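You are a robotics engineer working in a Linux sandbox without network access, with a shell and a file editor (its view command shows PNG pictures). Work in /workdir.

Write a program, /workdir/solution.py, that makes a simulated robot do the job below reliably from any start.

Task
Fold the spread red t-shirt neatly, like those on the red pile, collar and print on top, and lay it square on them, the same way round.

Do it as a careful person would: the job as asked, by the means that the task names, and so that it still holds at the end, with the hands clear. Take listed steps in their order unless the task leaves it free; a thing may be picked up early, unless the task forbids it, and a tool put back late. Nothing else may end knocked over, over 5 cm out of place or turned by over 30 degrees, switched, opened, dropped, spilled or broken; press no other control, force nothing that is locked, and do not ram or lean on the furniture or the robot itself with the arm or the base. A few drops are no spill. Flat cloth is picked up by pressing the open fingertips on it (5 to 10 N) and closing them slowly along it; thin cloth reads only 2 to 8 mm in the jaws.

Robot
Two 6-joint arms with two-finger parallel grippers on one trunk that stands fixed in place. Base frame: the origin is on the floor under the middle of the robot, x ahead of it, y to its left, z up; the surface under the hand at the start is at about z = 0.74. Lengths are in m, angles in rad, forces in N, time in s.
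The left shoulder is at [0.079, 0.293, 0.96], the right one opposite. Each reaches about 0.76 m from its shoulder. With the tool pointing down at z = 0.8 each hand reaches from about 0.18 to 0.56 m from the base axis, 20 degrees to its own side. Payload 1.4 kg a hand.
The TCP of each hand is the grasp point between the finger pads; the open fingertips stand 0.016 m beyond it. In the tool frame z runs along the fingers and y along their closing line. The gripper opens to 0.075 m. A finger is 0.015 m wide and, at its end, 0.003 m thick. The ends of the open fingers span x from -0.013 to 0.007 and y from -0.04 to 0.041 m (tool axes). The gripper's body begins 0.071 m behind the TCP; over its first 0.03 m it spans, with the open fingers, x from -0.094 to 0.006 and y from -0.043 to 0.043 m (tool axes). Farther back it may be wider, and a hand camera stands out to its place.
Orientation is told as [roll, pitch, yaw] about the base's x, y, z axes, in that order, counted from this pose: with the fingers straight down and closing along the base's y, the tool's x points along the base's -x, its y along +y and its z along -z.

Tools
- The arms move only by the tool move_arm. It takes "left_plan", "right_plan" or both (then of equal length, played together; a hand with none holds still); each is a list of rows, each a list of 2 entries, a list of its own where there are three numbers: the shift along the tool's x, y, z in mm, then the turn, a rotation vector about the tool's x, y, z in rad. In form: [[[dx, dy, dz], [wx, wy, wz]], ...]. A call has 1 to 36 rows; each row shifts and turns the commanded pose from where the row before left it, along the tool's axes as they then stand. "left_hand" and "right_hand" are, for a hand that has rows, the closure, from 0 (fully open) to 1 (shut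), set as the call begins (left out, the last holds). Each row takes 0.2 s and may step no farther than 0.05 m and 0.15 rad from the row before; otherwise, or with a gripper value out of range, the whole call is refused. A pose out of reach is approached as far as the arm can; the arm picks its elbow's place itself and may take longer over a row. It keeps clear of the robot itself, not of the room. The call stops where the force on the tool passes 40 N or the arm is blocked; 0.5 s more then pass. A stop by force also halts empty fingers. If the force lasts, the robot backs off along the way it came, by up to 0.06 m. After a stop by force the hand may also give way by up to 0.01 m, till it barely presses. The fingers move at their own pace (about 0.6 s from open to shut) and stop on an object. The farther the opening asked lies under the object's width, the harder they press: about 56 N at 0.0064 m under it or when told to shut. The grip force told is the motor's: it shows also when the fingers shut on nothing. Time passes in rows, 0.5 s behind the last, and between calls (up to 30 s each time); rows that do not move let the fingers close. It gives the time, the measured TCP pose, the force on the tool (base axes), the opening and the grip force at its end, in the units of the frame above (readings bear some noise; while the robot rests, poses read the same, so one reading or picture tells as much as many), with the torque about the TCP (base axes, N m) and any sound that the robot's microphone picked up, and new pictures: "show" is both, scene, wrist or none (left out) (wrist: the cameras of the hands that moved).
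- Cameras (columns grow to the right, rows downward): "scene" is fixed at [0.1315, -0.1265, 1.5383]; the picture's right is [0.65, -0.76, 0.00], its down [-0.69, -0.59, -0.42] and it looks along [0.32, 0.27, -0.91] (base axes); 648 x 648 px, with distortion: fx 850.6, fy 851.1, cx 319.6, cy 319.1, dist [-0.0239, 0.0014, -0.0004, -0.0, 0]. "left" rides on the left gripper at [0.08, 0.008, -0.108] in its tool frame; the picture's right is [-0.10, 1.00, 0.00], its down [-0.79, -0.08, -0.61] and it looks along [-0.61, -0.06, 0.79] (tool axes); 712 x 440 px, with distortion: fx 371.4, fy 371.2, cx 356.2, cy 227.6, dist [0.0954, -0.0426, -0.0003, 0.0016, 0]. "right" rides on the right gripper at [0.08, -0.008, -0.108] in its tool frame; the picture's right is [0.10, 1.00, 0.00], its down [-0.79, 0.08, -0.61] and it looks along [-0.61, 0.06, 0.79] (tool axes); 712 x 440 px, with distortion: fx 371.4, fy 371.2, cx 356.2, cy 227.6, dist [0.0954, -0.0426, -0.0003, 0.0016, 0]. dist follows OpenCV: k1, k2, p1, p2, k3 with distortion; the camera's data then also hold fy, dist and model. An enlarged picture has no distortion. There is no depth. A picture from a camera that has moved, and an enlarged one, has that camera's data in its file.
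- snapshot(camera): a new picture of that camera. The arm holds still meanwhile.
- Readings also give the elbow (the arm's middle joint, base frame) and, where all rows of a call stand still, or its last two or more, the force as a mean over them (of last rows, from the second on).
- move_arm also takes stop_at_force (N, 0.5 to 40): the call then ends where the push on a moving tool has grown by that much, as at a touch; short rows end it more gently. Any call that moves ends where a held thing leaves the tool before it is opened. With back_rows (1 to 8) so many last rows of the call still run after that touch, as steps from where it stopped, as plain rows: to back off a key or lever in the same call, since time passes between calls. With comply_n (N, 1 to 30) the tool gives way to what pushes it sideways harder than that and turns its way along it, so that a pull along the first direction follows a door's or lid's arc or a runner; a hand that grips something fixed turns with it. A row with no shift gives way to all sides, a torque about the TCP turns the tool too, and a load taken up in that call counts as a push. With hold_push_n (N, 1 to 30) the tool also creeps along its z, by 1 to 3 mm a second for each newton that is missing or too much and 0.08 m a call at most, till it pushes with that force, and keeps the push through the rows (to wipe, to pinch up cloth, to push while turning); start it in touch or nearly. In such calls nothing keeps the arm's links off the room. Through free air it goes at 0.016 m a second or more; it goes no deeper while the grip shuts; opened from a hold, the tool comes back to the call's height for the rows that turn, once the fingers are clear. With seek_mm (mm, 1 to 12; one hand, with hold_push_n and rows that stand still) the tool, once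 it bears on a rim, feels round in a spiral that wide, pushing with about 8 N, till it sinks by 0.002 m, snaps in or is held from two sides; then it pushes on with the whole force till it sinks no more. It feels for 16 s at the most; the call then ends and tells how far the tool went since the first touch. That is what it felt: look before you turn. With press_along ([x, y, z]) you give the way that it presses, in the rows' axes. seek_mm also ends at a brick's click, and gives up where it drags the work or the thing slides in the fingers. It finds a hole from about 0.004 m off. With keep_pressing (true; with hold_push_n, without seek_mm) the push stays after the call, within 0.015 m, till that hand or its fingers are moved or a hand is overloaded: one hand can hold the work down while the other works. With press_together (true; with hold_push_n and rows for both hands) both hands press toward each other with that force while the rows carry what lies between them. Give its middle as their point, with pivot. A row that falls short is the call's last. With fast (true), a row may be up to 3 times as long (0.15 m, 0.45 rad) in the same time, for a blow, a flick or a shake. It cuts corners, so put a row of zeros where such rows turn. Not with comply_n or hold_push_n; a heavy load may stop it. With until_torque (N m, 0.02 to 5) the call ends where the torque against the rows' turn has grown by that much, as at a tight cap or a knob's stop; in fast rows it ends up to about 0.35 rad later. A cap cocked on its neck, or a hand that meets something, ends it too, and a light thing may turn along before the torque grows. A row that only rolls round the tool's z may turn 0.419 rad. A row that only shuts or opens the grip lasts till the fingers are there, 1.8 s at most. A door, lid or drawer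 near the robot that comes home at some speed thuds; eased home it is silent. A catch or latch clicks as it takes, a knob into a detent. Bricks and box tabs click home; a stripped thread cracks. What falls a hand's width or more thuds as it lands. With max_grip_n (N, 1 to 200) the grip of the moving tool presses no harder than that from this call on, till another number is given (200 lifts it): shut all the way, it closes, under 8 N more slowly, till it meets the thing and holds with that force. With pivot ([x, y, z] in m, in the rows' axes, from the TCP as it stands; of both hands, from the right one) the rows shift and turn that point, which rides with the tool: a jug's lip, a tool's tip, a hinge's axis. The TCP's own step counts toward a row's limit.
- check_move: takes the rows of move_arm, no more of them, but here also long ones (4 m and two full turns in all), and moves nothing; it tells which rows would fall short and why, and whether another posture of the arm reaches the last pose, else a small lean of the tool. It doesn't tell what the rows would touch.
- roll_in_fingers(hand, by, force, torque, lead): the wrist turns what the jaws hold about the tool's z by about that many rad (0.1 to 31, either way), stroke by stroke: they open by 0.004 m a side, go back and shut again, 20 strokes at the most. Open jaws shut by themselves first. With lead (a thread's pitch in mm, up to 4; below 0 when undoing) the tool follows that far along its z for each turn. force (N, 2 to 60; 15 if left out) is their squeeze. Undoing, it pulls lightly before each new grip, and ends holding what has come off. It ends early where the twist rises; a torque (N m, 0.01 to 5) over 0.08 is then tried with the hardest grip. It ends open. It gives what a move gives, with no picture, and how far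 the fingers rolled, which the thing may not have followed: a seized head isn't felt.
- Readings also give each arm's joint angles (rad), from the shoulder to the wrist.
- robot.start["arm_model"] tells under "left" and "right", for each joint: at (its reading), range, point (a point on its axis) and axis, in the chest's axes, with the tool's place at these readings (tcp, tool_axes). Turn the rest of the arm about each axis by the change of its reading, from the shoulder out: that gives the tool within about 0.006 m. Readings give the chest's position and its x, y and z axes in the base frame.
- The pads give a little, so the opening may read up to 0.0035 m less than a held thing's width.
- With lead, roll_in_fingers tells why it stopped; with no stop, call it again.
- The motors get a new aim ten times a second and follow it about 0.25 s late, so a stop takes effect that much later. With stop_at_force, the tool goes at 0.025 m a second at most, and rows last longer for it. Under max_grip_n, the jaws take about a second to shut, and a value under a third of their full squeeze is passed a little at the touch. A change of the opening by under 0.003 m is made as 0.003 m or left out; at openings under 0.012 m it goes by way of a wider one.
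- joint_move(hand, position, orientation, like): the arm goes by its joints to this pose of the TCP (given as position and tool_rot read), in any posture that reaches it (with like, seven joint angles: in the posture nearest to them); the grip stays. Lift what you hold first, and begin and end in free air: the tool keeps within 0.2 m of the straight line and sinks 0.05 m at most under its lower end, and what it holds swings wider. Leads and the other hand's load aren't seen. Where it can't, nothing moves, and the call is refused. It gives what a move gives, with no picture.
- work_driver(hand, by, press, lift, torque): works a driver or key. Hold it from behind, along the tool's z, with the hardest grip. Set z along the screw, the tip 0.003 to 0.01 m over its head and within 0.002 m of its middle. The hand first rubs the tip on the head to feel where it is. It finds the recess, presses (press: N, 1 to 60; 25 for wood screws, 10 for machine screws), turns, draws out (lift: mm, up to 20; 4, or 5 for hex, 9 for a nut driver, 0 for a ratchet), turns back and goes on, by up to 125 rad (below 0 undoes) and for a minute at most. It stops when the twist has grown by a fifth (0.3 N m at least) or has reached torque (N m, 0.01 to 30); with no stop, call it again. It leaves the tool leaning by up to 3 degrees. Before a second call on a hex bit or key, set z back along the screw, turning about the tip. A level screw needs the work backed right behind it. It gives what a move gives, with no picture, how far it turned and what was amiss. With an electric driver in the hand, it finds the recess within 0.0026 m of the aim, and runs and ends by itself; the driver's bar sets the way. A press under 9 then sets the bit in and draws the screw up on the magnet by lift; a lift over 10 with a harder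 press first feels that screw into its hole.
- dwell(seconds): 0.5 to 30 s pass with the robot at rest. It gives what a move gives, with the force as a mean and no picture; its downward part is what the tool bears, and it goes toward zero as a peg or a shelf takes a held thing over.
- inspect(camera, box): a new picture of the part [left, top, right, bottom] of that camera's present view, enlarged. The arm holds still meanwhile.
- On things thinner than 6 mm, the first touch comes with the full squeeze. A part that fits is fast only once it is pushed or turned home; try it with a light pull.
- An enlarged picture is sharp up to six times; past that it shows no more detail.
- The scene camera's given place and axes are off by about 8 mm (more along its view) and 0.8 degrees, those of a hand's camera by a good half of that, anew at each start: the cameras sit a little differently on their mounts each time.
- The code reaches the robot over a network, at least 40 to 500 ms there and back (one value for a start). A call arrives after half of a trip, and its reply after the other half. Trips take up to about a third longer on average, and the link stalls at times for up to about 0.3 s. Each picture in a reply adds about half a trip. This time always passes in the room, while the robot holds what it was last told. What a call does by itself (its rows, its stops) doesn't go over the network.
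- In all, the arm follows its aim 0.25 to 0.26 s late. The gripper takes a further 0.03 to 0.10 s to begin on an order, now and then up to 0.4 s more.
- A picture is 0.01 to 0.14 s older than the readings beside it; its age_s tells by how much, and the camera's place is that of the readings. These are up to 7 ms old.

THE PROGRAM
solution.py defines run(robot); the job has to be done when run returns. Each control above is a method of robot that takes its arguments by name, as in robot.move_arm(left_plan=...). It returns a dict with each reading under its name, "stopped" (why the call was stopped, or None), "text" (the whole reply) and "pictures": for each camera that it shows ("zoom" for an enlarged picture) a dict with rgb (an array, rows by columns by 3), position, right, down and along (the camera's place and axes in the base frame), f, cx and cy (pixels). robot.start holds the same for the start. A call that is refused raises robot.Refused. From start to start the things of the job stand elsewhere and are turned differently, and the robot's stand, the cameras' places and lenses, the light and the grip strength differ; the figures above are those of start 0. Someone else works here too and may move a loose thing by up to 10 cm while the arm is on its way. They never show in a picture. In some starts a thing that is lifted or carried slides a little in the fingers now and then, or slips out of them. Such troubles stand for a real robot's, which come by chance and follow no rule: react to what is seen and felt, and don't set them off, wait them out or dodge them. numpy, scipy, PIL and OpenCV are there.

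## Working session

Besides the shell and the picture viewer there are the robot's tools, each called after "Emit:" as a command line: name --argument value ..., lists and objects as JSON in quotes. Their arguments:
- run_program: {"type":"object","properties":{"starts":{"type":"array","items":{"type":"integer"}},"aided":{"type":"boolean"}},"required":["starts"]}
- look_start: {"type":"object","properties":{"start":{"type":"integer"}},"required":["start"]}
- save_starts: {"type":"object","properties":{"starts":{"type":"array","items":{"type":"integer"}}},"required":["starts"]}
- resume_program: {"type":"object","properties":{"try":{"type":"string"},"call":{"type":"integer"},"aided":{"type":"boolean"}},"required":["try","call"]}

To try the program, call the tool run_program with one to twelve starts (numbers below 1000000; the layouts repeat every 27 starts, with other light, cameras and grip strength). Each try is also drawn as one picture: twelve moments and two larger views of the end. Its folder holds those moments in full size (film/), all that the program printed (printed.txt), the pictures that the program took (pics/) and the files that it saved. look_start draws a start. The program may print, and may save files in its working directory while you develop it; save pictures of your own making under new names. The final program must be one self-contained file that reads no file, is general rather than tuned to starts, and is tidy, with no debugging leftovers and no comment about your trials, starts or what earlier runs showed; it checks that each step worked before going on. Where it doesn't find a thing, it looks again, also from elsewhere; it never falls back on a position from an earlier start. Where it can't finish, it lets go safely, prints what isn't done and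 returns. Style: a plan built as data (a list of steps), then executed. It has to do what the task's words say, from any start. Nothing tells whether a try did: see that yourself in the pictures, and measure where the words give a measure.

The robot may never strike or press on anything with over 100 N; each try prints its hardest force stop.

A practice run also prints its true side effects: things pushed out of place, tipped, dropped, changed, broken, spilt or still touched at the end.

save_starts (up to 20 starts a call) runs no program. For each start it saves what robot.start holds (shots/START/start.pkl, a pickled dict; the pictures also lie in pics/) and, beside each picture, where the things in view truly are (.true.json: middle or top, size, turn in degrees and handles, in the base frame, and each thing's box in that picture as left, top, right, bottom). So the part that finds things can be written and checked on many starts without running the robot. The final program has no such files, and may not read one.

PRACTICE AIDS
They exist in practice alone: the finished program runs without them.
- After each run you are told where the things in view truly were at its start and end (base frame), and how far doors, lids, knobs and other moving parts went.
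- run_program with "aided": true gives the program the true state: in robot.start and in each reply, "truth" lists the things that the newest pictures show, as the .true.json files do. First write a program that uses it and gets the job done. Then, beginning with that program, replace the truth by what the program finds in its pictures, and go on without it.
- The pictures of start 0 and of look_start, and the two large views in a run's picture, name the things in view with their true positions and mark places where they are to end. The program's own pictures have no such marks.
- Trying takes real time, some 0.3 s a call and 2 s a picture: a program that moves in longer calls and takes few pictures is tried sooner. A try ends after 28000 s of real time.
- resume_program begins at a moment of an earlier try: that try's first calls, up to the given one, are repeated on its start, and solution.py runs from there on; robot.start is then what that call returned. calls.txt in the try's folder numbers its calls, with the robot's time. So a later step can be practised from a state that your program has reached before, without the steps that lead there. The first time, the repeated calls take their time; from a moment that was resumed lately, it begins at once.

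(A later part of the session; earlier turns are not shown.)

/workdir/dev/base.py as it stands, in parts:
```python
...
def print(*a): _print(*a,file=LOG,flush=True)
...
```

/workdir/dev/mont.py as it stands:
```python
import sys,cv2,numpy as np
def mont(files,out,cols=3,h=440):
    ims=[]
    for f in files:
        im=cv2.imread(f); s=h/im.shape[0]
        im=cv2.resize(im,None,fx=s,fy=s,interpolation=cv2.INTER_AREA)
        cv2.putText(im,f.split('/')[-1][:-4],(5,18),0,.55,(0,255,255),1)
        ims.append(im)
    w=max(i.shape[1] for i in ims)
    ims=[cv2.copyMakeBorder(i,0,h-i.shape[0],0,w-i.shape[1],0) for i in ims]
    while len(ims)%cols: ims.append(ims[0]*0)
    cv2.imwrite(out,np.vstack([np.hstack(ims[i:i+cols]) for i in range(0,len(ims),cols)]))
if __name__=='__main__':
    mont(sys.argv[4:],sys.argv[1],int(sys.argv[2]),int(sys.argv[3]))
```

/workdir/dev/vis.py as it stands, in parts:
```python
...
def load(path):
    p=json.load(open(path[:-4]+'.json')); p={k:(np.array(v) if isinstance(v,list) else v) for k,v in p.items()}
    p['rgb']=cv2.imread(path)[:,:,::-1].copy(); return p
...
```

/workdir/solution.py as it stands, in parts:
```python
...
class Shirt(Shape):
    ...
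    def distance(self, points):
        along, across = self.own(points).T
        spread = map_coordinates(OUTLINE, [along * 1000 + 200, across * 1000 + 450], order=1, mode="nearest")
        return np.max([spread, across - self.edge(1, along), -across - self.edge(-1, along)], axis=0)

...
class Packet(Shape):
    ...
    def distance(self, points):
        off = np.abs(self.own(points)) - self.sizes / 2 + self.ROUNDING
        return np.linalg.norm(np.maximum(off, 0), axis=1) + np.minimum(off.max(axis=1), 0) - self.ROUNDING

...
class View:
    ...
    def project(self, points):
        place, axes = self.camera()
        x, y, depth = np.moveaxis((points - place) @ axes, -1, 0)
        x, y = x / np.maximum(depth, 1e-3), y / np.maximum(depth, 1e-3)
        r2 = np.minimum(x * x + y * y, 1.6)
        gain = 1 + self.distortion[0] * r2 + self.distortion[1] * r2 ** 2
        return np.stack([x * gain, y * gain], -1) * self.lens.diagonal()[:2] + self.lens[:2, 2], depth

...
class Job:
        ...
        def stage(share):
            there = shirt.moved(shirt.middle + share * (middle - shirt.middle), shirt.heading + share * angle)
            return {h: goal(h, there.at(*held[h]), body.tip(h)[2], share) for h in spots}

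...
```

```bash
cd /workdir; cat > dev/lib.py <<'EOF'
import sys,glob,pickle,json,os,numpy as np,cv2
SRC={}
def code(path='/workdir/solution.py'):
    g={'__name__':'sol'}; exec(open(path).read(),g); return g
def notes(d):
    out=[]
    with open(d+'/v/notes.pkl','rb') as f:
        while True:
            try: out.append(pickle.load(f))
            except EOFError: return out
def dirs(run):
    return sorted([d for r in run.split('+') for d in glob.glob(f'/workdir/runs/{r}*')],key=lambda d:(os.path.basename(d)[:3],int(d.split('start')[1].split('_')[0])))
def no(d): return int(d.split('start')[1].split('_')[0])
def reading(d,n):
    r=pickle.load(open(f'{d}/v/{n:03d}.pkl','rb'))
    for k,p in r['pictures'].items(): p['rgb']=cv2.imread(f'{d}/v/{n:03d}_{k}.png')[:,:,::-1]
    return r
class Fake:
    def __init__(s,d): s.start=pickle.load(open(f'/workdir/shots/{no(d)%27}/start.pkl','rb'))
def eyes(g,d,note=None):
    b=g['Body'](Fake(d)); e=g['Eyes'](b)
    if note:
        e.errors=note['errors']
        for h,a in b.planner.arms.items(): a.offset=e.errors[h][6:]
    return e
def views(e,d,n):
    e.body.reading=reading(d,n); vs=e.views()
    for v in vs: v.rgb=e.body.reading['pictures'][v.name]['rgb']
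    return vs
def shape(g,s): return g[s[0]](s[1],s[2])
def rect(v,origin,heading,box,z,res=0.0015):
    # picture with +along upward, +across leftward
    a=np.arange(box[1],box[0],-res); c=np.arange(box[3],box[2],-res)
    A,C=np.meshgrid(a,c,indexing='ij'); u=np.array([np.cos(heading),np.sin(heading)]); w=np.array([-u[1],u[0]])
    P=origin+A[...,None]*u+C[...,None]*w
    px,dep=v.project(np.dstack([P,np.full(A.shape,z)])); px=np.float32(np.clip(px,-9999,9999)); px[dep<0.02]=-99
    im=cv2.remap(np.ascontiguousarray(v.rgb[:,:,::-1]),px[...,0],px[...,1],cv2.INTER_LINEAR)
    return im,P
def bright(im):
    red=(im[...,2].astype(float)-im[...,1])/(im[...,2]+8.)>0.36
    k=170/np.percentile(im[...,2][red],70) if red.sum()>100 else 1
    return np.clip(im*k,0,255).astype(np.uint8)
def tile(ims,cols,out='/workdir/dev/m.png'):
    h=max(i.shape[0] for i in ims); w=max(i.shape[1] for i in ims)
    ims=[cv2.copyMakeBorder(i,0,h-i.shape[0],0,w-i.shape[1]+2,0) for i in ims]
    while len(ims)%cols: ims.append(ims[0]*0)
    cv2.imwrite(out,np.vstack([np.hstack(ims[i:i+cols]) for i in range(0,len(ims),cols)]))
EOF
cat > dev/stage.py <<'EOF'
# stage.py RUN 'step text' what which(first|last) cols res box [cam]
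from lib import *
run,step,what,which,cols,res,box=sys.argv[1:8]; cam=sys.argv[8] if len(sys.argv)>8 else 'scene'
box=[float(v) for v in box.split(',')]; res=float(res); ims=[]
for d in dirs(run):
    g=code(d+'/solution.py')
    for st in step.split('|'):
        cur=None; sel=[]
        for nt in notes(d):
            if nt['what'].startswith('==='): cur=nt['what']
            elif st in cur and nt['what']==what: sel.append(nt)
        if not sel: continue
        for nt in (sel if which=='all' else [sel[0 if which=='first' else -1]]):
            e=eyes(g,d,nt); s=shape(g,nt['shapes'][0]); n=nt['n']
            while not os.path.exists(f'{d}/v/{n:03d}_{cam}.png'): n-=1
            v=[v for v in views(e,d,n) if v.name==cam][0]
            im,P=rect(v,s.values[:2],s.heading,box,np.mean(s.heights),res); im=bright(im)
            if not os.environ.get('BARE'):
                dist=s.distance(P.reshape(-1,2)).reshape(P.shape[:2]); edge=(np.abs(dist)<res*0.5)&((np.indices(dist.shape).sum(0)//3)%3==0); im[edge]=(0,255,255)
            for c in (-0.1075,0,0.1075):
                x=int((box[3]-c)/res); cv2.line(im,(x,0),(x,8),(255,0,0),1); cv2.line(im,(x,im.shape[0]-9),(x,im.shape[0]),(255,0,0),1)
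            cv2.putText(im,f'{no(d)} #{n}',(3,22),0,.5,(255,255,0),2); ims.append(im)
tile(ims,int(cols))
EOF
cd dev; python3 stage.py 015 'near side' look last 4 0.0013 -0.03,0.53,-0.3,0.16
```

```text
(no output)
```

View /workdir/dev/m.png

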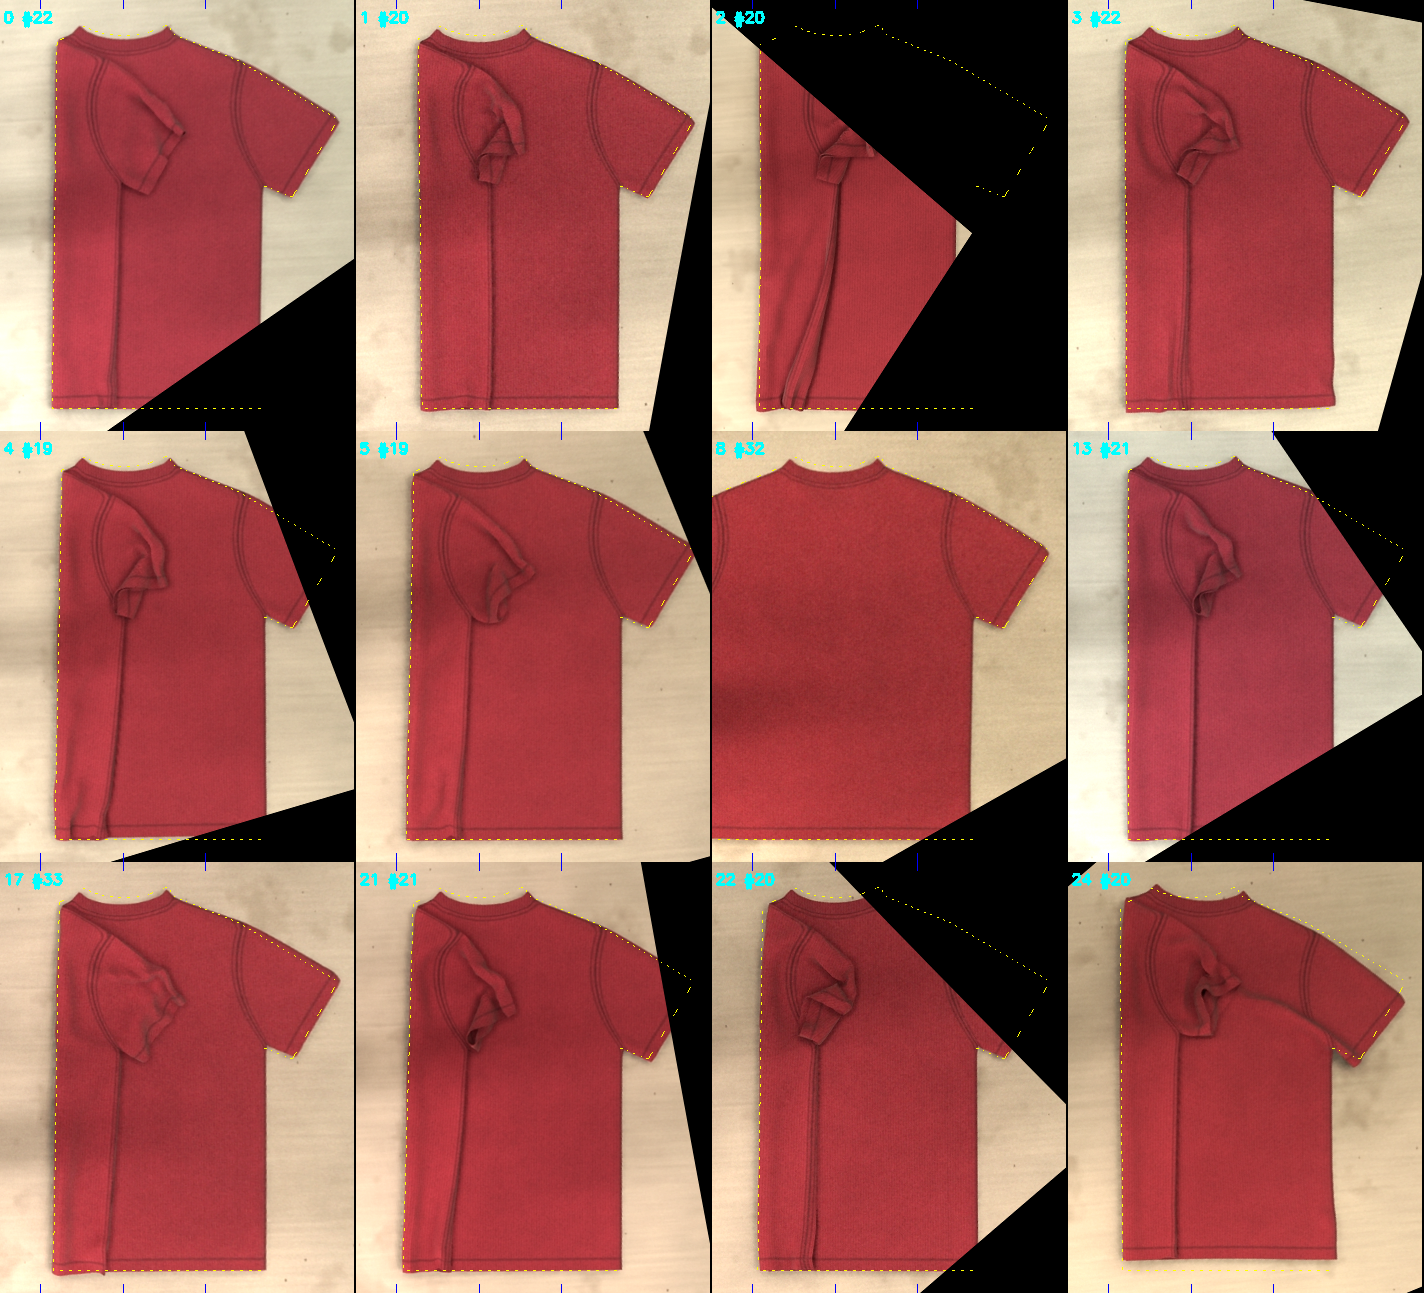

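```bash
cd /workdir/dev; python3 stage.py 015 'turn the collar' look last 6 0.0011 -0.03,0.53,-0.135,0.135
```

```text
(no output)
```

View /workdir/dev/m.png

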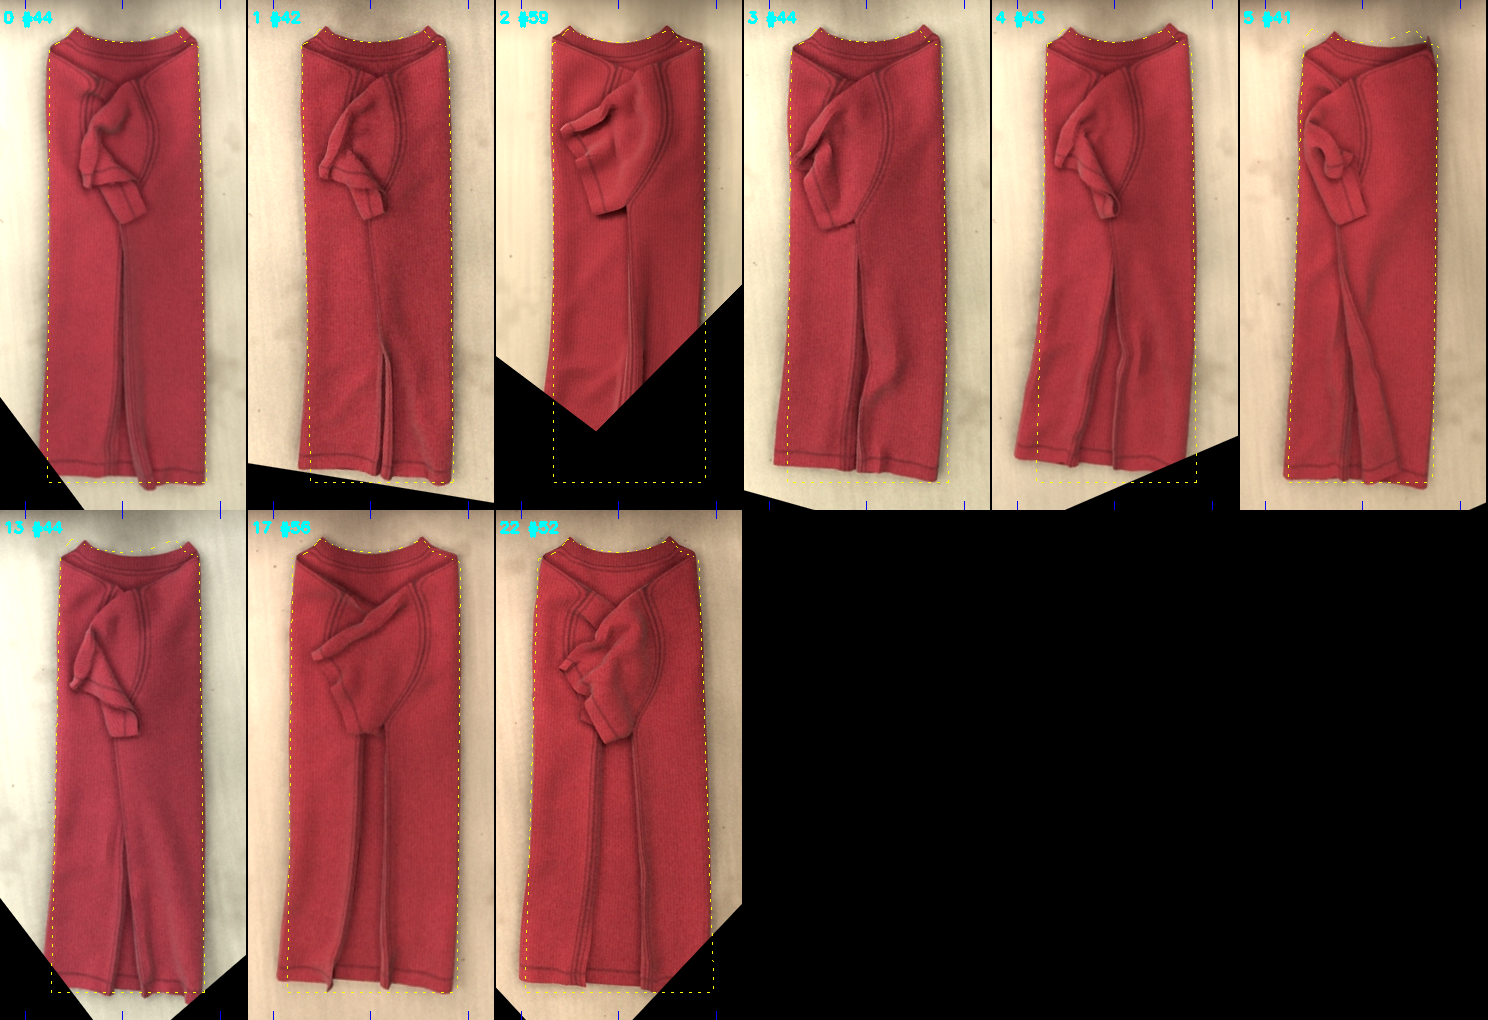

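```bash
cd /workdir; for s in 0 1 2 3 4 5 8 13 17 21 22 24; do echo "--- $s"; awk '/=== fold the near/,/=== draw the shirt/' runs/015_start$s/log.txt | grep -E -B1 "pinched" | grep -v "^--" | sed -e 's/show=both hold_push_n=6//; s/right_hand=1.0 left_hand=1.0//; s/shirt \[.*//; s/array//g' | paste - - | cut -c1-260; awk '/=== fold the near/,/=== draw the shirt/' runs/015_start$s/log.txt | tail -3 | head -2 | cut -c1-200; done
```

```text
--- 0
#16 [53.6] n=4   l [0.257 0.151 0.742] a[-2.47  0.06  0.34] F[-1, 3, 8] g0.0027 55.8 | r [ 0.321 -0.202  0.736] a[ 1.52 -0.04 -0.  ] F[-3, -1, 6] g0.002 55.8	  * pinched 0.889 {'right': ([0.023, 0.157]), 'left': ([0.372, 0.238])} 
  * look 0.9666 shirt [ 0.47  -0.232  1.513  0.093  0.087  1.     1.   ]
    truth in own frame: own [[-0.011, -0.184], [-0.002, 0.015], [0.354, -0.065], [0.375, -0.283]] neck [ 0.474 -0.009] top 0.767
--- 1
#15 [40.6] n=6  max_grip_n=60  l [0.256 0.148 0.744] a[-2.38  0.06  0.39] F[-2, 3, 8] g0.0026 50.6 | r [ 0.309 -0.201  0.74 ] a[ 1.51 -0.04 -0.01] F[-3, 1, 7] g0.0029 50.8	  * pinched 0.8084 {'right': ([0.025, 0.16 ]), 'left': ([0.372, 0.228])} 
  * look 0.9181 shirt [ 0.455 -0.228  1.505  0.075  0.079  1.     1.   ]
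    truth in own frame: own [[-0.007, -0.197], [-0.004, -0.021], [0.335, -0.049], [0.377, -0.29]] neck [ 0.473 -0.015] top 0.775
--- 2
#15 [40.2] n=4   l [0.261 0.14  0.742] a[-2.56  0.06  0.33] F[-1, 2, 8] g0.0032 52.4 | r [ 0.325 -0.212  0.741] a[ 1.53 -0.05 -0.01] F[-3, 1, 8] g0.0022 52.2	  * pinched 0.9667 {'right': ([0.024, 0.155]), 'left': ([0.373, 0.232])} 
  * look 0.8838 shirt [ 0.499 -0.24   1.509  0.099  0.097  1.     1.   ]
    truth in own frame: own [[-0.015, -0.147], [0.009, 0.071], [0.332, -0.045], [0.368, -0.25]] neck [0.47  0.023] top 0.769
--- 3
#16 [43.5] n=6  max_grip_n=60  l [0.256 0.158 0.743] a[-2.39  0.05  0.37] F[-2, 3, 8] g0.0025 51.1 | r [ 0.298 -0.196  0.738] a[ 1.46 -0.04 -0.01] F[-3, 0, 8] g0.0021 51.2	  * pinched 0.8941 {'right': ([0.023, 0.156]), 'left': ([0.371, 0.236])} 
  * look 0.981 shirt [ 0.439 -0.233  1.452  0.084  0.086  1.     1.   ]
    truth in own frame: own [[-0.004, -0.201], [-0.006, 0.001], [0.34, -0.057], [0.376, -0.292]] neck [ 0.473 -0.017] top 0.767
--- 4
#15 [48.5] n=4   l [0.257 0.14  0.746] a[-2.36  0.06  0.41] F[-1, 4, 8] g0.0025 57.8 | r [ 0.318 -0.205  0.743] a[ 1.53 -0.05 -0.01] F[-3, 0, 8] g0.002 58.1	  * pinched 0.9561 {'right': ([0.025, 0.15 ]), 'left': ([0.368, 0.226])} 
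  * look 0.9738 shirt [ 0.465 -0.234  1.531  0.089  0.08   1.     1.   ]
    truth in own frame: own [[0.003, -0.19], [0.002, 0.033], [0.335, -0.045], [0.382, -0.279]] neck [ 0.479 -0.005] top 0.77
--- 5
#15 [40.3] n=6  max_grip_n=60  l [0.259 0.142 0.74 ] a[-2.38  0.07  0.39] F[0, 2, 9] g0.0034 17.3 | r [ 0.311 -0.205  0.738] a[ 1.52 -0.04 -0.01] F[-4, 1, 7] g0.0025 51.7	  * pinched 0.9177 {'right': ([0.018, 0.149]), 'left': ([0.36 , 0.227])} 
  * look 0.9272 shirt [ 0.454 -0.235  1.497  0.095  0.086  1.     1.   ]
    truth in own frame: own [[-0.005, -0.191], [-0.003, 0.031], [0.346, -0.058], [0.381, -0.281]] neck [ 0.474 -0.005] top 0.78
--- 8
#15 [41.8] n=4   l [0.263 0.205 0.743] a[-2.17  0.07  0.37] F[-2, 3, 8] g0.0022 49.8 | r [ 0.318 -0.146  0.736] a[ 1.53 -0.05 -0.01] F[-2, 0, 6] g0.0 38.6	  * pinched 0.9519 {'right': ([0.016, 0.157]), 'left': ([0.365, 0.225])} 
#22 [57.4] n=4   l [0.251 0.205 0.745] a[-2.11  0.06  0.44] F[1, 2, 6] g0.0015 50.4 | r [ 0.316 -0.142  0.735] a[ 1.53 -0.05 -0.  ] F[-4, -1, 7] g0.0 38.2	  * pinched 0.8622 {'right': ([0.022, 0.16 ]), 'left': ([0.367, 0.237])} 
#29 [72.5] n=4   l [0.253 0.206 0.745] a[-2.11  0.06  0.43] F[0, 2, 7] g0.0017 50.0 | r [ 0.317 -0.141  0.736] a[ 1.55 -0.05 -0.  ] F[-3, -2, 5] g0.0 38.5	  * pinched 0.8928 {'right': ([0.023, 0.158]), 'left': ([0.368, 0.232])} 
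#32 [77.8] n=9 show=both l [0.331 0.44  0.949] a[-1.1  0.  -0. ] F[-4, -2, -1] g0.0297 0.0 | r [ 0.328 -0.439  0.95 ] a[ 1.1  0.  -0. ] F[-3, 1, -3] g0.03 0.2
  * look 0.9021 shirt [ 0.475 -0.168  1.543  1.     1.     1.     1.   ]
--- 13
#16 [44.0] n=6  max_grip_n=60  l [0.255 0.132 0.746] a[-2.47  0.06  0.41] F[-1, 3, 8] g0.0028 52.0 | r [ 0.324 -0.219  0.742] a[ 1.55 -0.05 -0.02] F[-4, 1, 8] g0.003 51.7	  * pinched 0.9719 {'right': ([0.02 , 0.154]), 'left': ([0.369, 0.231])} 
  * look 0.9778 shirt [ 0.469 -0.242  1.534  0.083  0.082  1.     1.   ]
    truth in own frame: own [[0.004, -0.195], [0.0, 0.001], [0.347, -0.05], [0.387, -0.281]] neck [ 0.48  -0.005] top 0.774
--- 17
#15 [42.0] n=6  max_grip_n=60  l [0.262 0.204 0.742] a[-2.22  0.06  0.34] F[-2, 3, 7] g0.0023 59.9 | r [ 0.32  -0.147  0.737] a[ 1.53 -0.04 -0.02] F[-4, 1, 7] g0.0 40.1	  * pinched 0.9808 {'right': ([0.021, 0.162]), 'left': ([0.371, 0.227])} 
#21 [56.4] n=6  max_grip_n=60  l [0.256 0.2   0.743] a[-2.19  0.05  0.4 ] F[-1, 4, 8] g0.0028 60.0 | r [ 0.325 -0.149  0.737] a[ 1.55 -0.05 -0.01] F[-4, 0, 8] g0.0 45.9	  * pinched 0.9863 {'right': ([0.021, 0.159]), 'left': ([0.369, 0.231])} 
#28 [71.9] n=6  max_grip_n=60  l [0.255 0.197 0.743] a[-2.16  0.06  0.44] F[-1, 2, 7] g0.0025 60.6 | r [ 0.325 -0.15   0.738] a[ 1.57 -0.05 -0.01] F[-3, 0, 7] g0.0018 60.1	  * pinched 0.9582 {'right': ([0.022, 0.159]), 'left': ([0.369, 0.231])} 
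  * look 0.9326 shirt [ 0.473 -0.17   1.548  0.091  0.084  1.     1.   ]
    truth in own frame: own [[-0.008, -0.188], [-0.004, 0.036], [0.345, -0.059], [0.381, -0.279]] neck [ 0.471 -0.002] top 0.772
--- 21
#16 [42.7] n=6  max_grip_n=60  l [0.256 0.147 0.742] a[-2.38  0.05  0.39] F[-2, 3, 8] g0.0026 53.3 | r [ 0.321 -0.203  0.741] a[ 1.54 -0.04 -0.01] F[-4, 0, 9] g0.0024 54.0	  * pinched 0.8156 {'right': ([0.02 , 0.144]), 'left': ([0.367, 0.224])} 
  * look 0.9274 shirt [ 0.46  -0.227  1.525  0.1    0.086  1.     1.   ]
    truth in own frame: own [[-0.004, -0.195], [-0.002, 0.044], [0.334, -0.032], [0.376, -0.29]] neck [ 0.474 -0.016] top 0.779
--- 22
#16 [45.9] n=4   l [0.269 0.149 0.745] a[-2.38  0.06  0.31] F[-1, 4, 9] g0.002 50.0 | r [ 0.316 -0.204  0.739] a[ 1.5  -0.04 -0.02] F[-4, 0, 8] g0.0023 49.7	  * pinched 0.9534 {'right': ([0.019, 0.152]), 'left': ([0.367, 0.228])} 
  * look 0.9315 shirt [ 0.464 -0.236  1.494  0.101  0.095  1.     1.   ]
    truth in own frame: own [[0.005, -0.188], [0.01, 0.039], [0.345, -0.014], [0.392, -0.278]] neck [ 0.485 -0.003] top 0.771
--- 24
#15 [46.0] n=4   l [0.265 0.169 0.742] a[-2.42  0.04  0.26] F[0, 3, 6] g0.0018 56.1 | r [ 0.317 -0.192  0.737] a[ 1.5  -0.05 -0.01] F[-3, 0, 8] g0.0028 56.0	  * pinched 0.677 {'right': ([0.019, 0.145]), 'left': ([0.373, 0.235])} 
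  * look 0.6951 shirt [ 0.452 -0.241  1.471  0.089  0.093  1.     1.   ]
    truth in own frame: own [[0.013, -0.189], [0.015, 0.028], [0.369, -0.035], [0.36, -0.271]] neck [ 0.481 -0.006] top 0.78
```

```bash
cd /workdir; python3 dev/mont.py dev/m.png 3 330 runs/015_start0/v/{013,016,017}_left.png runs/015_start0/v/{013,016,017}_right.png runs/015_start0/v/{030,033,034}_left.png runs/015_start0/v/{030,033,034}_right.png
```

```text
(no output)
```

View /workdir/dev/m.png

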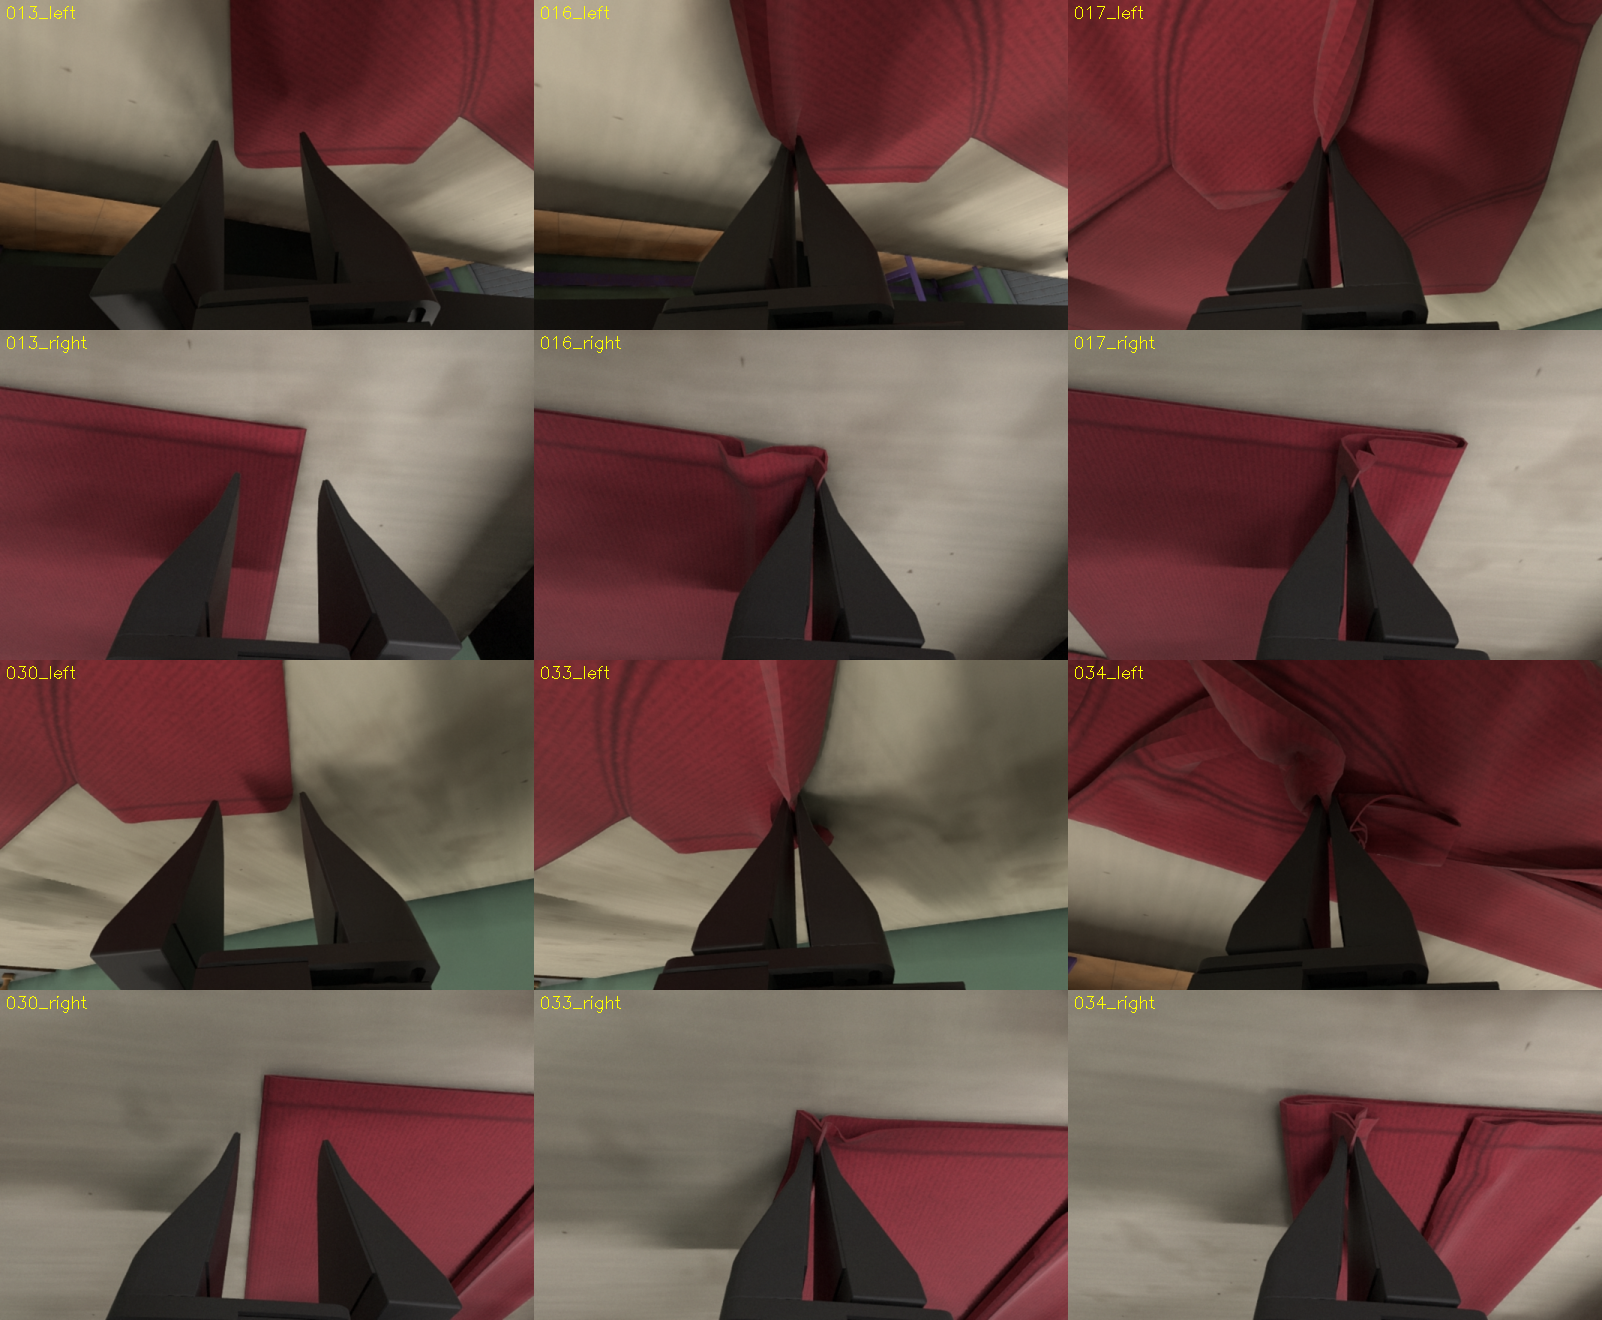

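```bash
cd /workdir; for s in 8 21 24 2; do echo "--- $s"; awk '/=== fold the (near|far)/{p=1} /=== (draw|turn)/{p=0} p' runs/015_start$s/log.txt | grep -E "hold_push|stopped" | sed -e 's/show=both hold_push_n=6//; s/right_hand=1.0 left_hand=1.0//; s/shirt \[.*//; s/array//g' | cut -c1-220; done
```

```text
--- 8
#14 [40.5] n=6 hold_push_n=6 l [0.253 0.221 0.744] a[-2.18  0.06  0.37] F[0, 2, 5] g0.0398 0.5 | r [ 0.303 -0.144  0.74 ] a[ 1.53 -0.05 -0.01] F[0, -1, 1] g0.04 0.0
#15 [41.8] n=4   l [0.263 0.205 0.743] a[-2.17  0.07  0.37] F[-2, 3, 8] g0.0022 49.8 | r [ 0.318 -0.146  0.736] a[ 1.53 -0.05 -0.01] F[-2, 0, 6] g0.0 38.6
#21 [56.0] n=6 hold_push_n=6 l [0.24  0.223 0.744] a[-2.11  0.04  0.43] F[0, 4, 13] g0.0403 0.1 | r [ 0.302 -0.141  0.739] a[ 1.54 -0.05 -0.01] F[-1, 0, 1] g0.04 0.3
#22 [57.4] n=4   l [0.251 0.205 0.745] a[-2.11  0.06  0.44] F[1, 2, 6] g0.0015 50.4 | r [ 0.316 -0.142  0.735] a[ 1.53 -0.05 -0.  ] F[-4, -1, 7] g0.0 38.2
#28 [71.1] n=6 hold_push_n=6 l [0.241 0.222 0.744] a[-2.11  0.04  0.44] F[-1, 3, 9] g0.0396 0.1 | r [ 0.303 -0.139  0.74 ] a[ 1.54 -0.06  0.  ] F[-2, -1, 2] g0.04 0.0
#29 [72.5] n=4   l [0.253 0.206 0.745] a[-2.11  0.06  0.43] F[0, 2, 7] g0.0017 50.0 | r [ 0.317 -0.141  0.736] a[ 1.55 -0.05 -0.  ] F[-3, -2, 5] g0.0 38.5
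--- 21
#15 [40.9] n=6 hold_push_n=6 l [0.25  0.161 0.742] a[-2.38  0.06  0.38] F[0, 2, 7] g0.0396 0.9 | r [ 0.31  -0.201  0.741] a[ 1.54 -0.05  0.  ] F[0, 1, 6] g0.0396 0.4
#16 [42.7] n=6  max_grip_n=60  l [0.256 0.147 0.742] a[-2.38  0.05  0.39] F[-2, 3, 8] g0.0026 53.3 | r [ 0.321 -0.203  0.741] a[ 1.54 -0.04 -0.01] F[-4, 0, 9] g0.0024 54.0
#32 [74.0] n=6 hold_push_n=6 l [0.628 0.136 0.756] a[-0.62 -0.04  0.42] F[-6, 2, -1] g0.0403 0.0 | r [ 0.527 -0.217  0.742] a[1.52 0.04 0.01] F[-3, -1, 2] g0.0401 0.1
#33 [75.8] n=6  max_grip_n=60  l [0.623 0.12  0.746] a[-0.62 -0.04  0.42] F[-6, 1, 1] g0.0 37.6 | r [ 0.522 -0.216  0.741] a[1.53 0.   0.  ] F[4, 1, 6] g0.0031 53.9
#40 [89.5] n=6 hold_push_n=6 l [0.626 0.138 0.757] a[-0.59 -0.04  0.41] F[-3, 0, 0] g0.0401 0.1 | r [ 0.539 -0.218  0.75 ] a[1.55 0.02 0.01] F[2, 1, 0] g0.0401 0.1
#41 [91.3] n=6  max_grip_n=60  l [0.619 0.123 0.747] a[-0.58 -0.05  0.41] F[-5, 1, 0] g0.0 41.7 | r [ 0.529 -0.218  0.743] a[1.56 0.   0.01] F[4, 1, 4] g0.0017 53.8
#48 [105.0] n=6 hold_push_n=6 l [0.623 0.134 0.749] a[-0.6  -0.04  0.41] F[-10, 3, 1] g0.0401 0.0 | r [ 0.533 -0.22   0.743] a[1.54 0.05 0.  ] F[0, 1, 1] g0.0396 0.0
#49 [106.8] n=6  max_grip_n=60  l [0.619 0.118 0.741] a[-0.6  -0.04  0.41] F[-12, 3, 1] g0.0 41.8 | r [ 0.53  -0.22   0.741] a[1.55 0.   0.  ] F[3, 1, 7] g0.0029 53.7
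--- 24
#14 [44.4] n=6 hold_push_n=6 l [0.256 0.181 0.742] a[-2.43  0.04  0.27] F[0, 2, 10] g0.0403 0.1 | r [ 0.302 -0.191  0.737] a[ 1.5  -0.05 -0.  ] F[-1, 0, 3] g0.0399 0.0
#15 [46.0] n=4   l [0.265 0.169 0.742] a[-2.42  0.04  0.26] F[0, 3, 6] g0.0018 56.1 | r [ 0.317 -0.192  0.737] a[ 1.5  -0.05 -0.01] F[-3, 0, 8] g0.0028 56.0
#31 [82.2] n=6 hold_push_n=6 l [0.616 0.142 0.746] a[-0.61 -0.05  0.37] F[4, -1, 0] g0.0395 0.0 | r [ 0.524 -0.213  0.742] a[1.54 0.04 0.  ] F[0, 0, 1] g0.0395 0.1
#32 [83.8] n=4   l [0.617 0.129 0.756] a[-0.61 -0.04  0.41] F[-10, 4, 4] g0.0028 55.8 | r [ 0.511 -0.213  0.736] a[1.54 0.04 0.  ] F[5, 0, 2] g0.0 43.2
#39 [99.8] n=6 hold_push_n=6 l [0.6   0.151 0.742] a[-0.57 -0.06  0.3 ] F[0, 1, 6] g0.0395 0.1 | r [ 0.537 -0.21   0.748] a[1.57 0.02 0.  ] F[0, 0, 0] g0.0399 0.1
#40 [101.4] n=4   l [0.599 0.14  0.745] a[-0.57 -0.05  0.33] F[-10, 4, 6] g0.0021 56.0 | r [ 0.517 -0.214  0.737] a[1.57 0.04 0.  ] F[2, 0, 1] g0.0 42.7
#47 [117.2] n=6 hold_push_n=6 l [0.606 0.153 0.743] a[-0.57 -0.06  0.32] F[-1, -1, 5] g0.0399 0.2 | r [ 0.539 -0.211  0.75 ] a[1.57 0.03 0.01] F[-2, 0, 2] g0.0399 0.0
#48 [118.8] n=4   l [0.606 0.14  0.748] a[-0.56 -0.05  0.35] F[-11, 3, 6] g0.0021 55.5 | r [ 0.519 -0.214  0.736] a[1.57 0.04 0.  ] F[2, 0, 0] g0.0 43.3
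--- 2
#14 [38.9] n=6 hold_push_n=6 l [0.257 0.15  0.743] a[-2.56  0.07  0.33] F[0, 0, 4] g0.0403 0.0 | r [ 0.311 -0.209  0.741] a[ 1.53 -0.05 -0.  ] F[0, 1, 2] g0.0403 0.1
#15 [40.2] n=4   l [0.261 0.14  0.742] a[-2.56  0.06  0.33] F[-1, 2, 8] g0.0032 52.4 | r [ 0.325 -0.212  0.741] a[ 1.53 -0.05 -0.01] F[-3, 1, 8] g0.0022 52.2
#31 [75.4] n=6 hold_push_n=6 l [0.579 0.137 0.748] a[-0.59 -0.05  0.24] F[-5, 1, 1] g0.0396 0.1 | r [ 0.499 -0.222  0.746] a[1.55 0.03 0.01] F[1, 0, 1] g0.04 0.1
#32 [76.7] n=4   l [0.573 0.124 0.741] a[-0.59 -0.05  0.24] F[5, 0, 3] g0.0 35.8 | r [ 0.488 -0.222  0.743] a[1.56 0.01 0.01] F[5, 1, 4] g0.0018 51.8
      > stopped in row 12 (left hand): the force on the tool passed its limit at 40 N (the readings are from after the stop); the commanded pose is now the measured one
#38 [88.8] n=6 hold_push_n=6 l [0.578 0.137 0.75 ] a[-0.59 -0.05  0.24] F[-7, 2, 1] g0.04 0.1 | r [ 0.501 -0.22   0.746] a[1.56 0.04 0.  ] F[-2, 0, 2] g0.0396 0.1
#39 [90.2] n=4   l [0.57  0.125 0.741] a[-0.58 -0.04  0.24] F[4, 0, 2] g0.0 40.6 | r [ 0.492 -0.221  0.742] a[1.56 0.01 0.01] F[4, 1, 4] g0.0 40.3
#46 [102.7] n=6 hold_push_n=6 l [0.575 0.141 0.74 ] a[-0.58 -0.05  0.22] F[-8, 2, 3] g0.04 0.2 | r [ 0.504 -0.22   0.744] a[1.56 0.04 0.  ] F[0, 0, 0] g0.04 0.0
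#47 [104.1] n=4   l [0.572 0.131 0.74 ] a[-0.57 -0.04  0.23] F[4, 0, 6] g0.0029 52.0 | r [ 0.494 -0.22   0.743] a[1.56 0.01 0.  ] F[5, 1, 5] g0.0022 51.8
```

```bash
cd /workdir/dev; python3 -c "
from lib import *
for s in (0,17):
  n=notes(f'/workdir/runs/015_start{s}')
  for k,v in n[-1]['truth'].items(): print(k,v)
"; cd ..; which gcc cc g++ clang; python3 -c "import mujoco" ; python3 -c "import numba"; nproc; python3 dev/mont.py dev/m.png 3 330 runs/015_start{0,1,2,4,13,17}/v/001_right.png
```

```text
small red t-shirt {'name': 'small red t-shirt', 'centre': [0.479, -0.002, 0.748], 'corners': [[0.722, -0.119, 0.752], [0.742, 0.06, 0.75], [0.266, 0.097, 0.744], [0.245, -0.036, 0.742]], 'top_z': 0.776, 'own_corners': [[0.73, -0.011, 0.77], [0.727, -0.043, 0.751], [0.395, 0.048, 0.758], [0.39, -0.036, 0.776]], 'lies_open': 0.46, 'neck': [0.26, 0.023, 0.742]}
folded red t-shirt0.77 {'name': 'folded red t-shirt', 'centre': [0.333, -0.411, 0.771], 'size': [0.215, 0.244, 0.021], 'yaw': -89.0, 'tilt': 0, 'foot_top_z': [0.761, 0.781]}
folded red t-shirt0.75 {'name': 'folded red t-shirt', 'centre': [0.33, -0.407, 0.75], 'size': [0.215, 0.244, 0.021], 'yaw': -91.0, 'tilt': 0, 'foot_top_z': [0.738, 0.762]}
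small red t-shirt {'name': 'small red t-shirt', 'centre': [0.46, 0.004, 0.747], 'corners': [[0.711, -0.103, 0.742], [0.717, 0.089, 0.749], [0.243, 0.076, 0.744], [0.227, -0.056, 0.742]], 'top_z': 0.768, 'own_corners': [[0.708, 0.016, 0.76], [0.712, -0.046, 0.767], [0.365, 0.052, 0.757], [0.347, -0.049, 0.768]], 'lies_open': 0.5, 'neck': [0.242, 0.001, 0.742]}
folded red t-shirt0.77 {'name': 'folded red t-shirt', 'centre': [0.332, -0.361, 0.771], 'size': [0.215, 0.244, 0.021], 'yaw': -89.0, 'tilt': 0, 'foot_top_z': [0.761, 0.781]}
folded red t-shirt0.75 {'name': 'folded red t-shirt', 'centre': [0.329, -0.358, 0.75], 'size': [0.215, 0.244, 0.021], 'yaw': -91.0, 'tilt': 0, 'foot_top_z': [0.738, 0.762]}
2which: no gcc in (/usr/local/sbin:/usr/local/bin:/usr/sbin:/usr/bin:/sbin:/bin)
which: no cc in (/usr/local/sbin:/usr/local/bin:/usr/sbin:/usr/bin:/sbin:/bin)
which: no g++ in (/usr/local/sbin:/usr/local/bin:/usr/sbin:/usr/bin:/sbin:/bin)
which: no clang in (/usr/local/sbin:/usr/local/bin:/usr/sbin:/usr/bin:/sbin:/bin)
Traceback (most recent call last):
  File "<string>", line 1, in <module>
    import numba
ModuleNotFoundError: No module named 'numba'
```

View /workdir/dev/m.png

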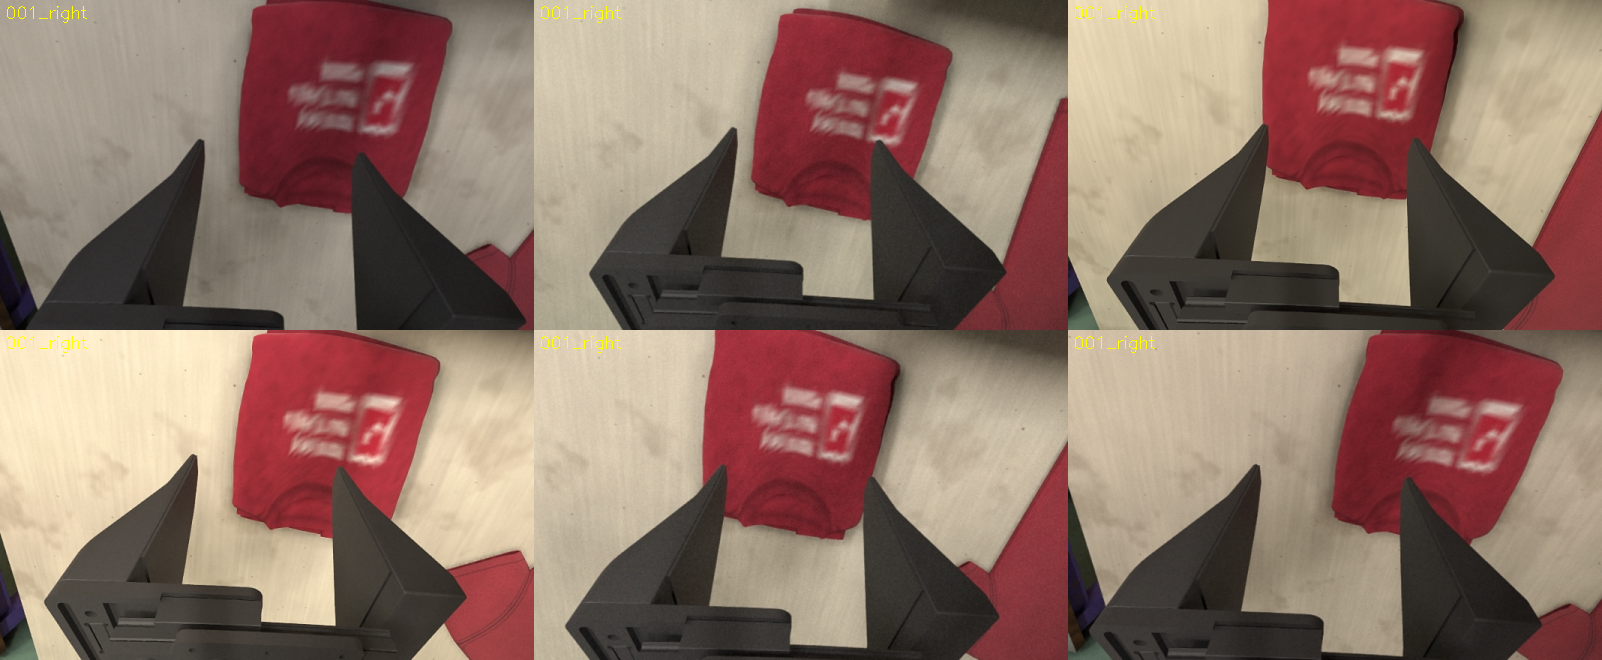

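```bash
cd /workdir; head -5 runs/015_start0/calls.txt | cut -c1-400; for s in 5 13 2; do grep -B4 -A1 "stopped in" runs/015_start$s/log.txt | grep -v "stops so far" | cut -c1-230; echo; done
```

```text
1 2.8 s move_arm
2 8.0 s move_arm
3 11.1 s move_arm
4 14.2 s move_arm
5 17.2 s move_arm
#21 [59.0] n=4 hold_push_n=4 l [0.411 0.175 0.759] a[-0.34 -0.   -0.02] F[0, 0, 1] g0.0067 0.1 | r [ 0.387 -0.17   0.752] a[ 0.27 -0.   -0.02] F[-2, -1, 2] g0.0053 0.1
#22 [61.0] n=4 hold_push_n=4 l [0.411 0.176 0.747] a[-0.34 -0.   -0.02] F[0, 1, 1] g0.006 0.1 | r [ 0.386 -0.169  0.741] a[ 0.27 -0.   -0.02] F[0, 0, 2] g0.0053 0.0
#23 [62.9] n=7 hold_push_n=2 l [0.32  0.171 0.735] a[-0.29  0.01 -0.09] F[-1, 1, 0] g0.006 0.1 | r [ 0.322 -0.169  0.741] a[ 0.31 -0.01 -0.04] F[-1, -1, 2] g0.0053 0.1
      > stopped in row 7 (left hand): the force on the tool passed its limit at 40 N (the readings are from after the stop); the commanded pose is now the measured one
#24 [64.0] n=3 hold_push_n=2 l [0.299 0.164 0.735] a[-0.27  0.01 -0.02] F[6, 0, 2] g0.0058 0.1 | r [ 0.289 -0.169  0.74 ] a[ 0.34 -0.   -0.04] F[5, 1, 4] g0.0053 0.1
--
#56 [142.0] n=6 hold_push_n=6 l [0.267 0.078 0.742] a[-1.68  0.05  0.46] F[0, 2, 2] g0.04 0.0 | r [ 0.25  -0.074  0.744] a[ 1.47 -0.04  0.43] F[-2, -4, 7] g0.04 0.1
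#57 [142.9] n=6 show=both hold_push_n=6 max_grip_n=60 left_hand=1.0 right_hand=1.0 l [0.268 0.079 0.74 ] a[-1.68  0.05  0.45] F[1, 0, -1] g0.0 39.7 | r [ 0.239 -0.072  0.744] a[1.48 0.01 0.43] F[0, 0, 1] g0.0 0.0
      > stopped in row 2 (right hand): the force on the tool passed its limit at 40 N (the readings are from after the stop); the commanded pose is now the measured one
  * pinched 0.9693 {'left': array([ 0.47 , -0.068]), 'right': array([0.48 , 0.085])} shirt [ 0.726 -0.045  3.023  0.081  0.068  0.08   0.08 ]

#46 [109.6] n=1  l [0.273 0.113 0.755] a[-1.71  0.03  0.44] F[-1, 1, 2] g0.0405 0.2 | r [ 0.249 -0.054  0.757] a[ 1.43 -0.04  0.43] F[1, 2, 0] g0.0396 0.1
#47 [111.4] n=6 hold_push_n=6 l [0.273 0.108 0.745] a[-1.71  0.03  0.45] F[0, 4, 8] g0.0405 0.1 | r [ 0.248 -0.054  0.747] a[ 1.43 -0.04  0.43] F[-3, -4, 6] g0.0398 0.4
#48 [112.5] n=6 show=both hold_push_n=6 max_grip_n=60 left_hand=1.0 right_hand=1.0 l [0.265 0.109 0.745] a[-1.71 -0.01  0.45] F[1, 0, 1] g0.0 35.2 | r [ 0.242 -0.052  0.747] a[ 1.44 -0.01  0.43] F[1, 1, 0] g0.0 0.0
      > stopped in row 3 (right hand): the force on the tool passed its limit at 40 N (the readings are from after the stop); the commanded pose is now the measured one
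  * pinched 0.9818 {'left': array([ 0.48 , -0.077]), 'right': array([0.478, 0.086])} shirt [ 0.728 -0.041  2.987  0.079  0.069  0.089  0.084]
--
#61 [137.7] n=6 hold_push_n=6 l [0.276 0.111 0.746] a[-1.72  0.05  0.45] F[-1, 3, 8] g0.04 0.7 | r [ 0.249 -0.051  0.748] a[ 1.41 -0.04  0.44] F[-2, -5, 8] g0.04 0.0
#62 [138.8] n=6 show=both hold_push_n=6 max_grip_n=60 left_hand=1.0 right_hand=1.0 l [0.265 0.112 0.745] a[-1.72  0.    0.46] F[1, 1, 0] g0.0 39.5 | r [ 0.244 -0.05   0.748] a[ 1.42 -0.    0.43] F[2, 2, 1] g0.0 40.3
      > stopped in row 3 (left hand): the force on the tool passed its limit at 40 N (the readings are from after the stop); the commanded pose is now the measured one
  * pinched 0.9659 {'left': array([ 0.481, -0.078]), 'right': array([0.476, 0.085])} shirt [ 0.727 -0.04   2.984  0.08   0.071  0.088  0.082]

  * look 0.9122 shirt [ 0.323 -0.241  1.557  0.073  0.075  1.     1.   ]
    truth in own frame: own [[-0.008, -0.164], [0.011, 0.04], [0.335, -0.07], [0.376, -0.273]] neck [0.471 0.001] top 0.769
#36 [85.8] n=12 show=wrist right_hand=0.47 left_hand=0.47 l [0.577 0.142 0.76 ] a[-0.58 -0.05  0.24] F[-4, 2, 0] g0.04 0.1 | r [ 0.5   -0.22   0.763] a[1.56 0.04 0.  ] F[-2, 0, 0] g0.0396 0.1
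      > stopped in row 12 (left hand): the force on the tool passed its limit at 40 N (the readings are from after the stop); the commanded pose is now the measured one
  * hover [ 0.32  -0.244  1.557] shirt [ 0.323 -0.241  1.557  0.073  0.075  1.     1.   ]
```

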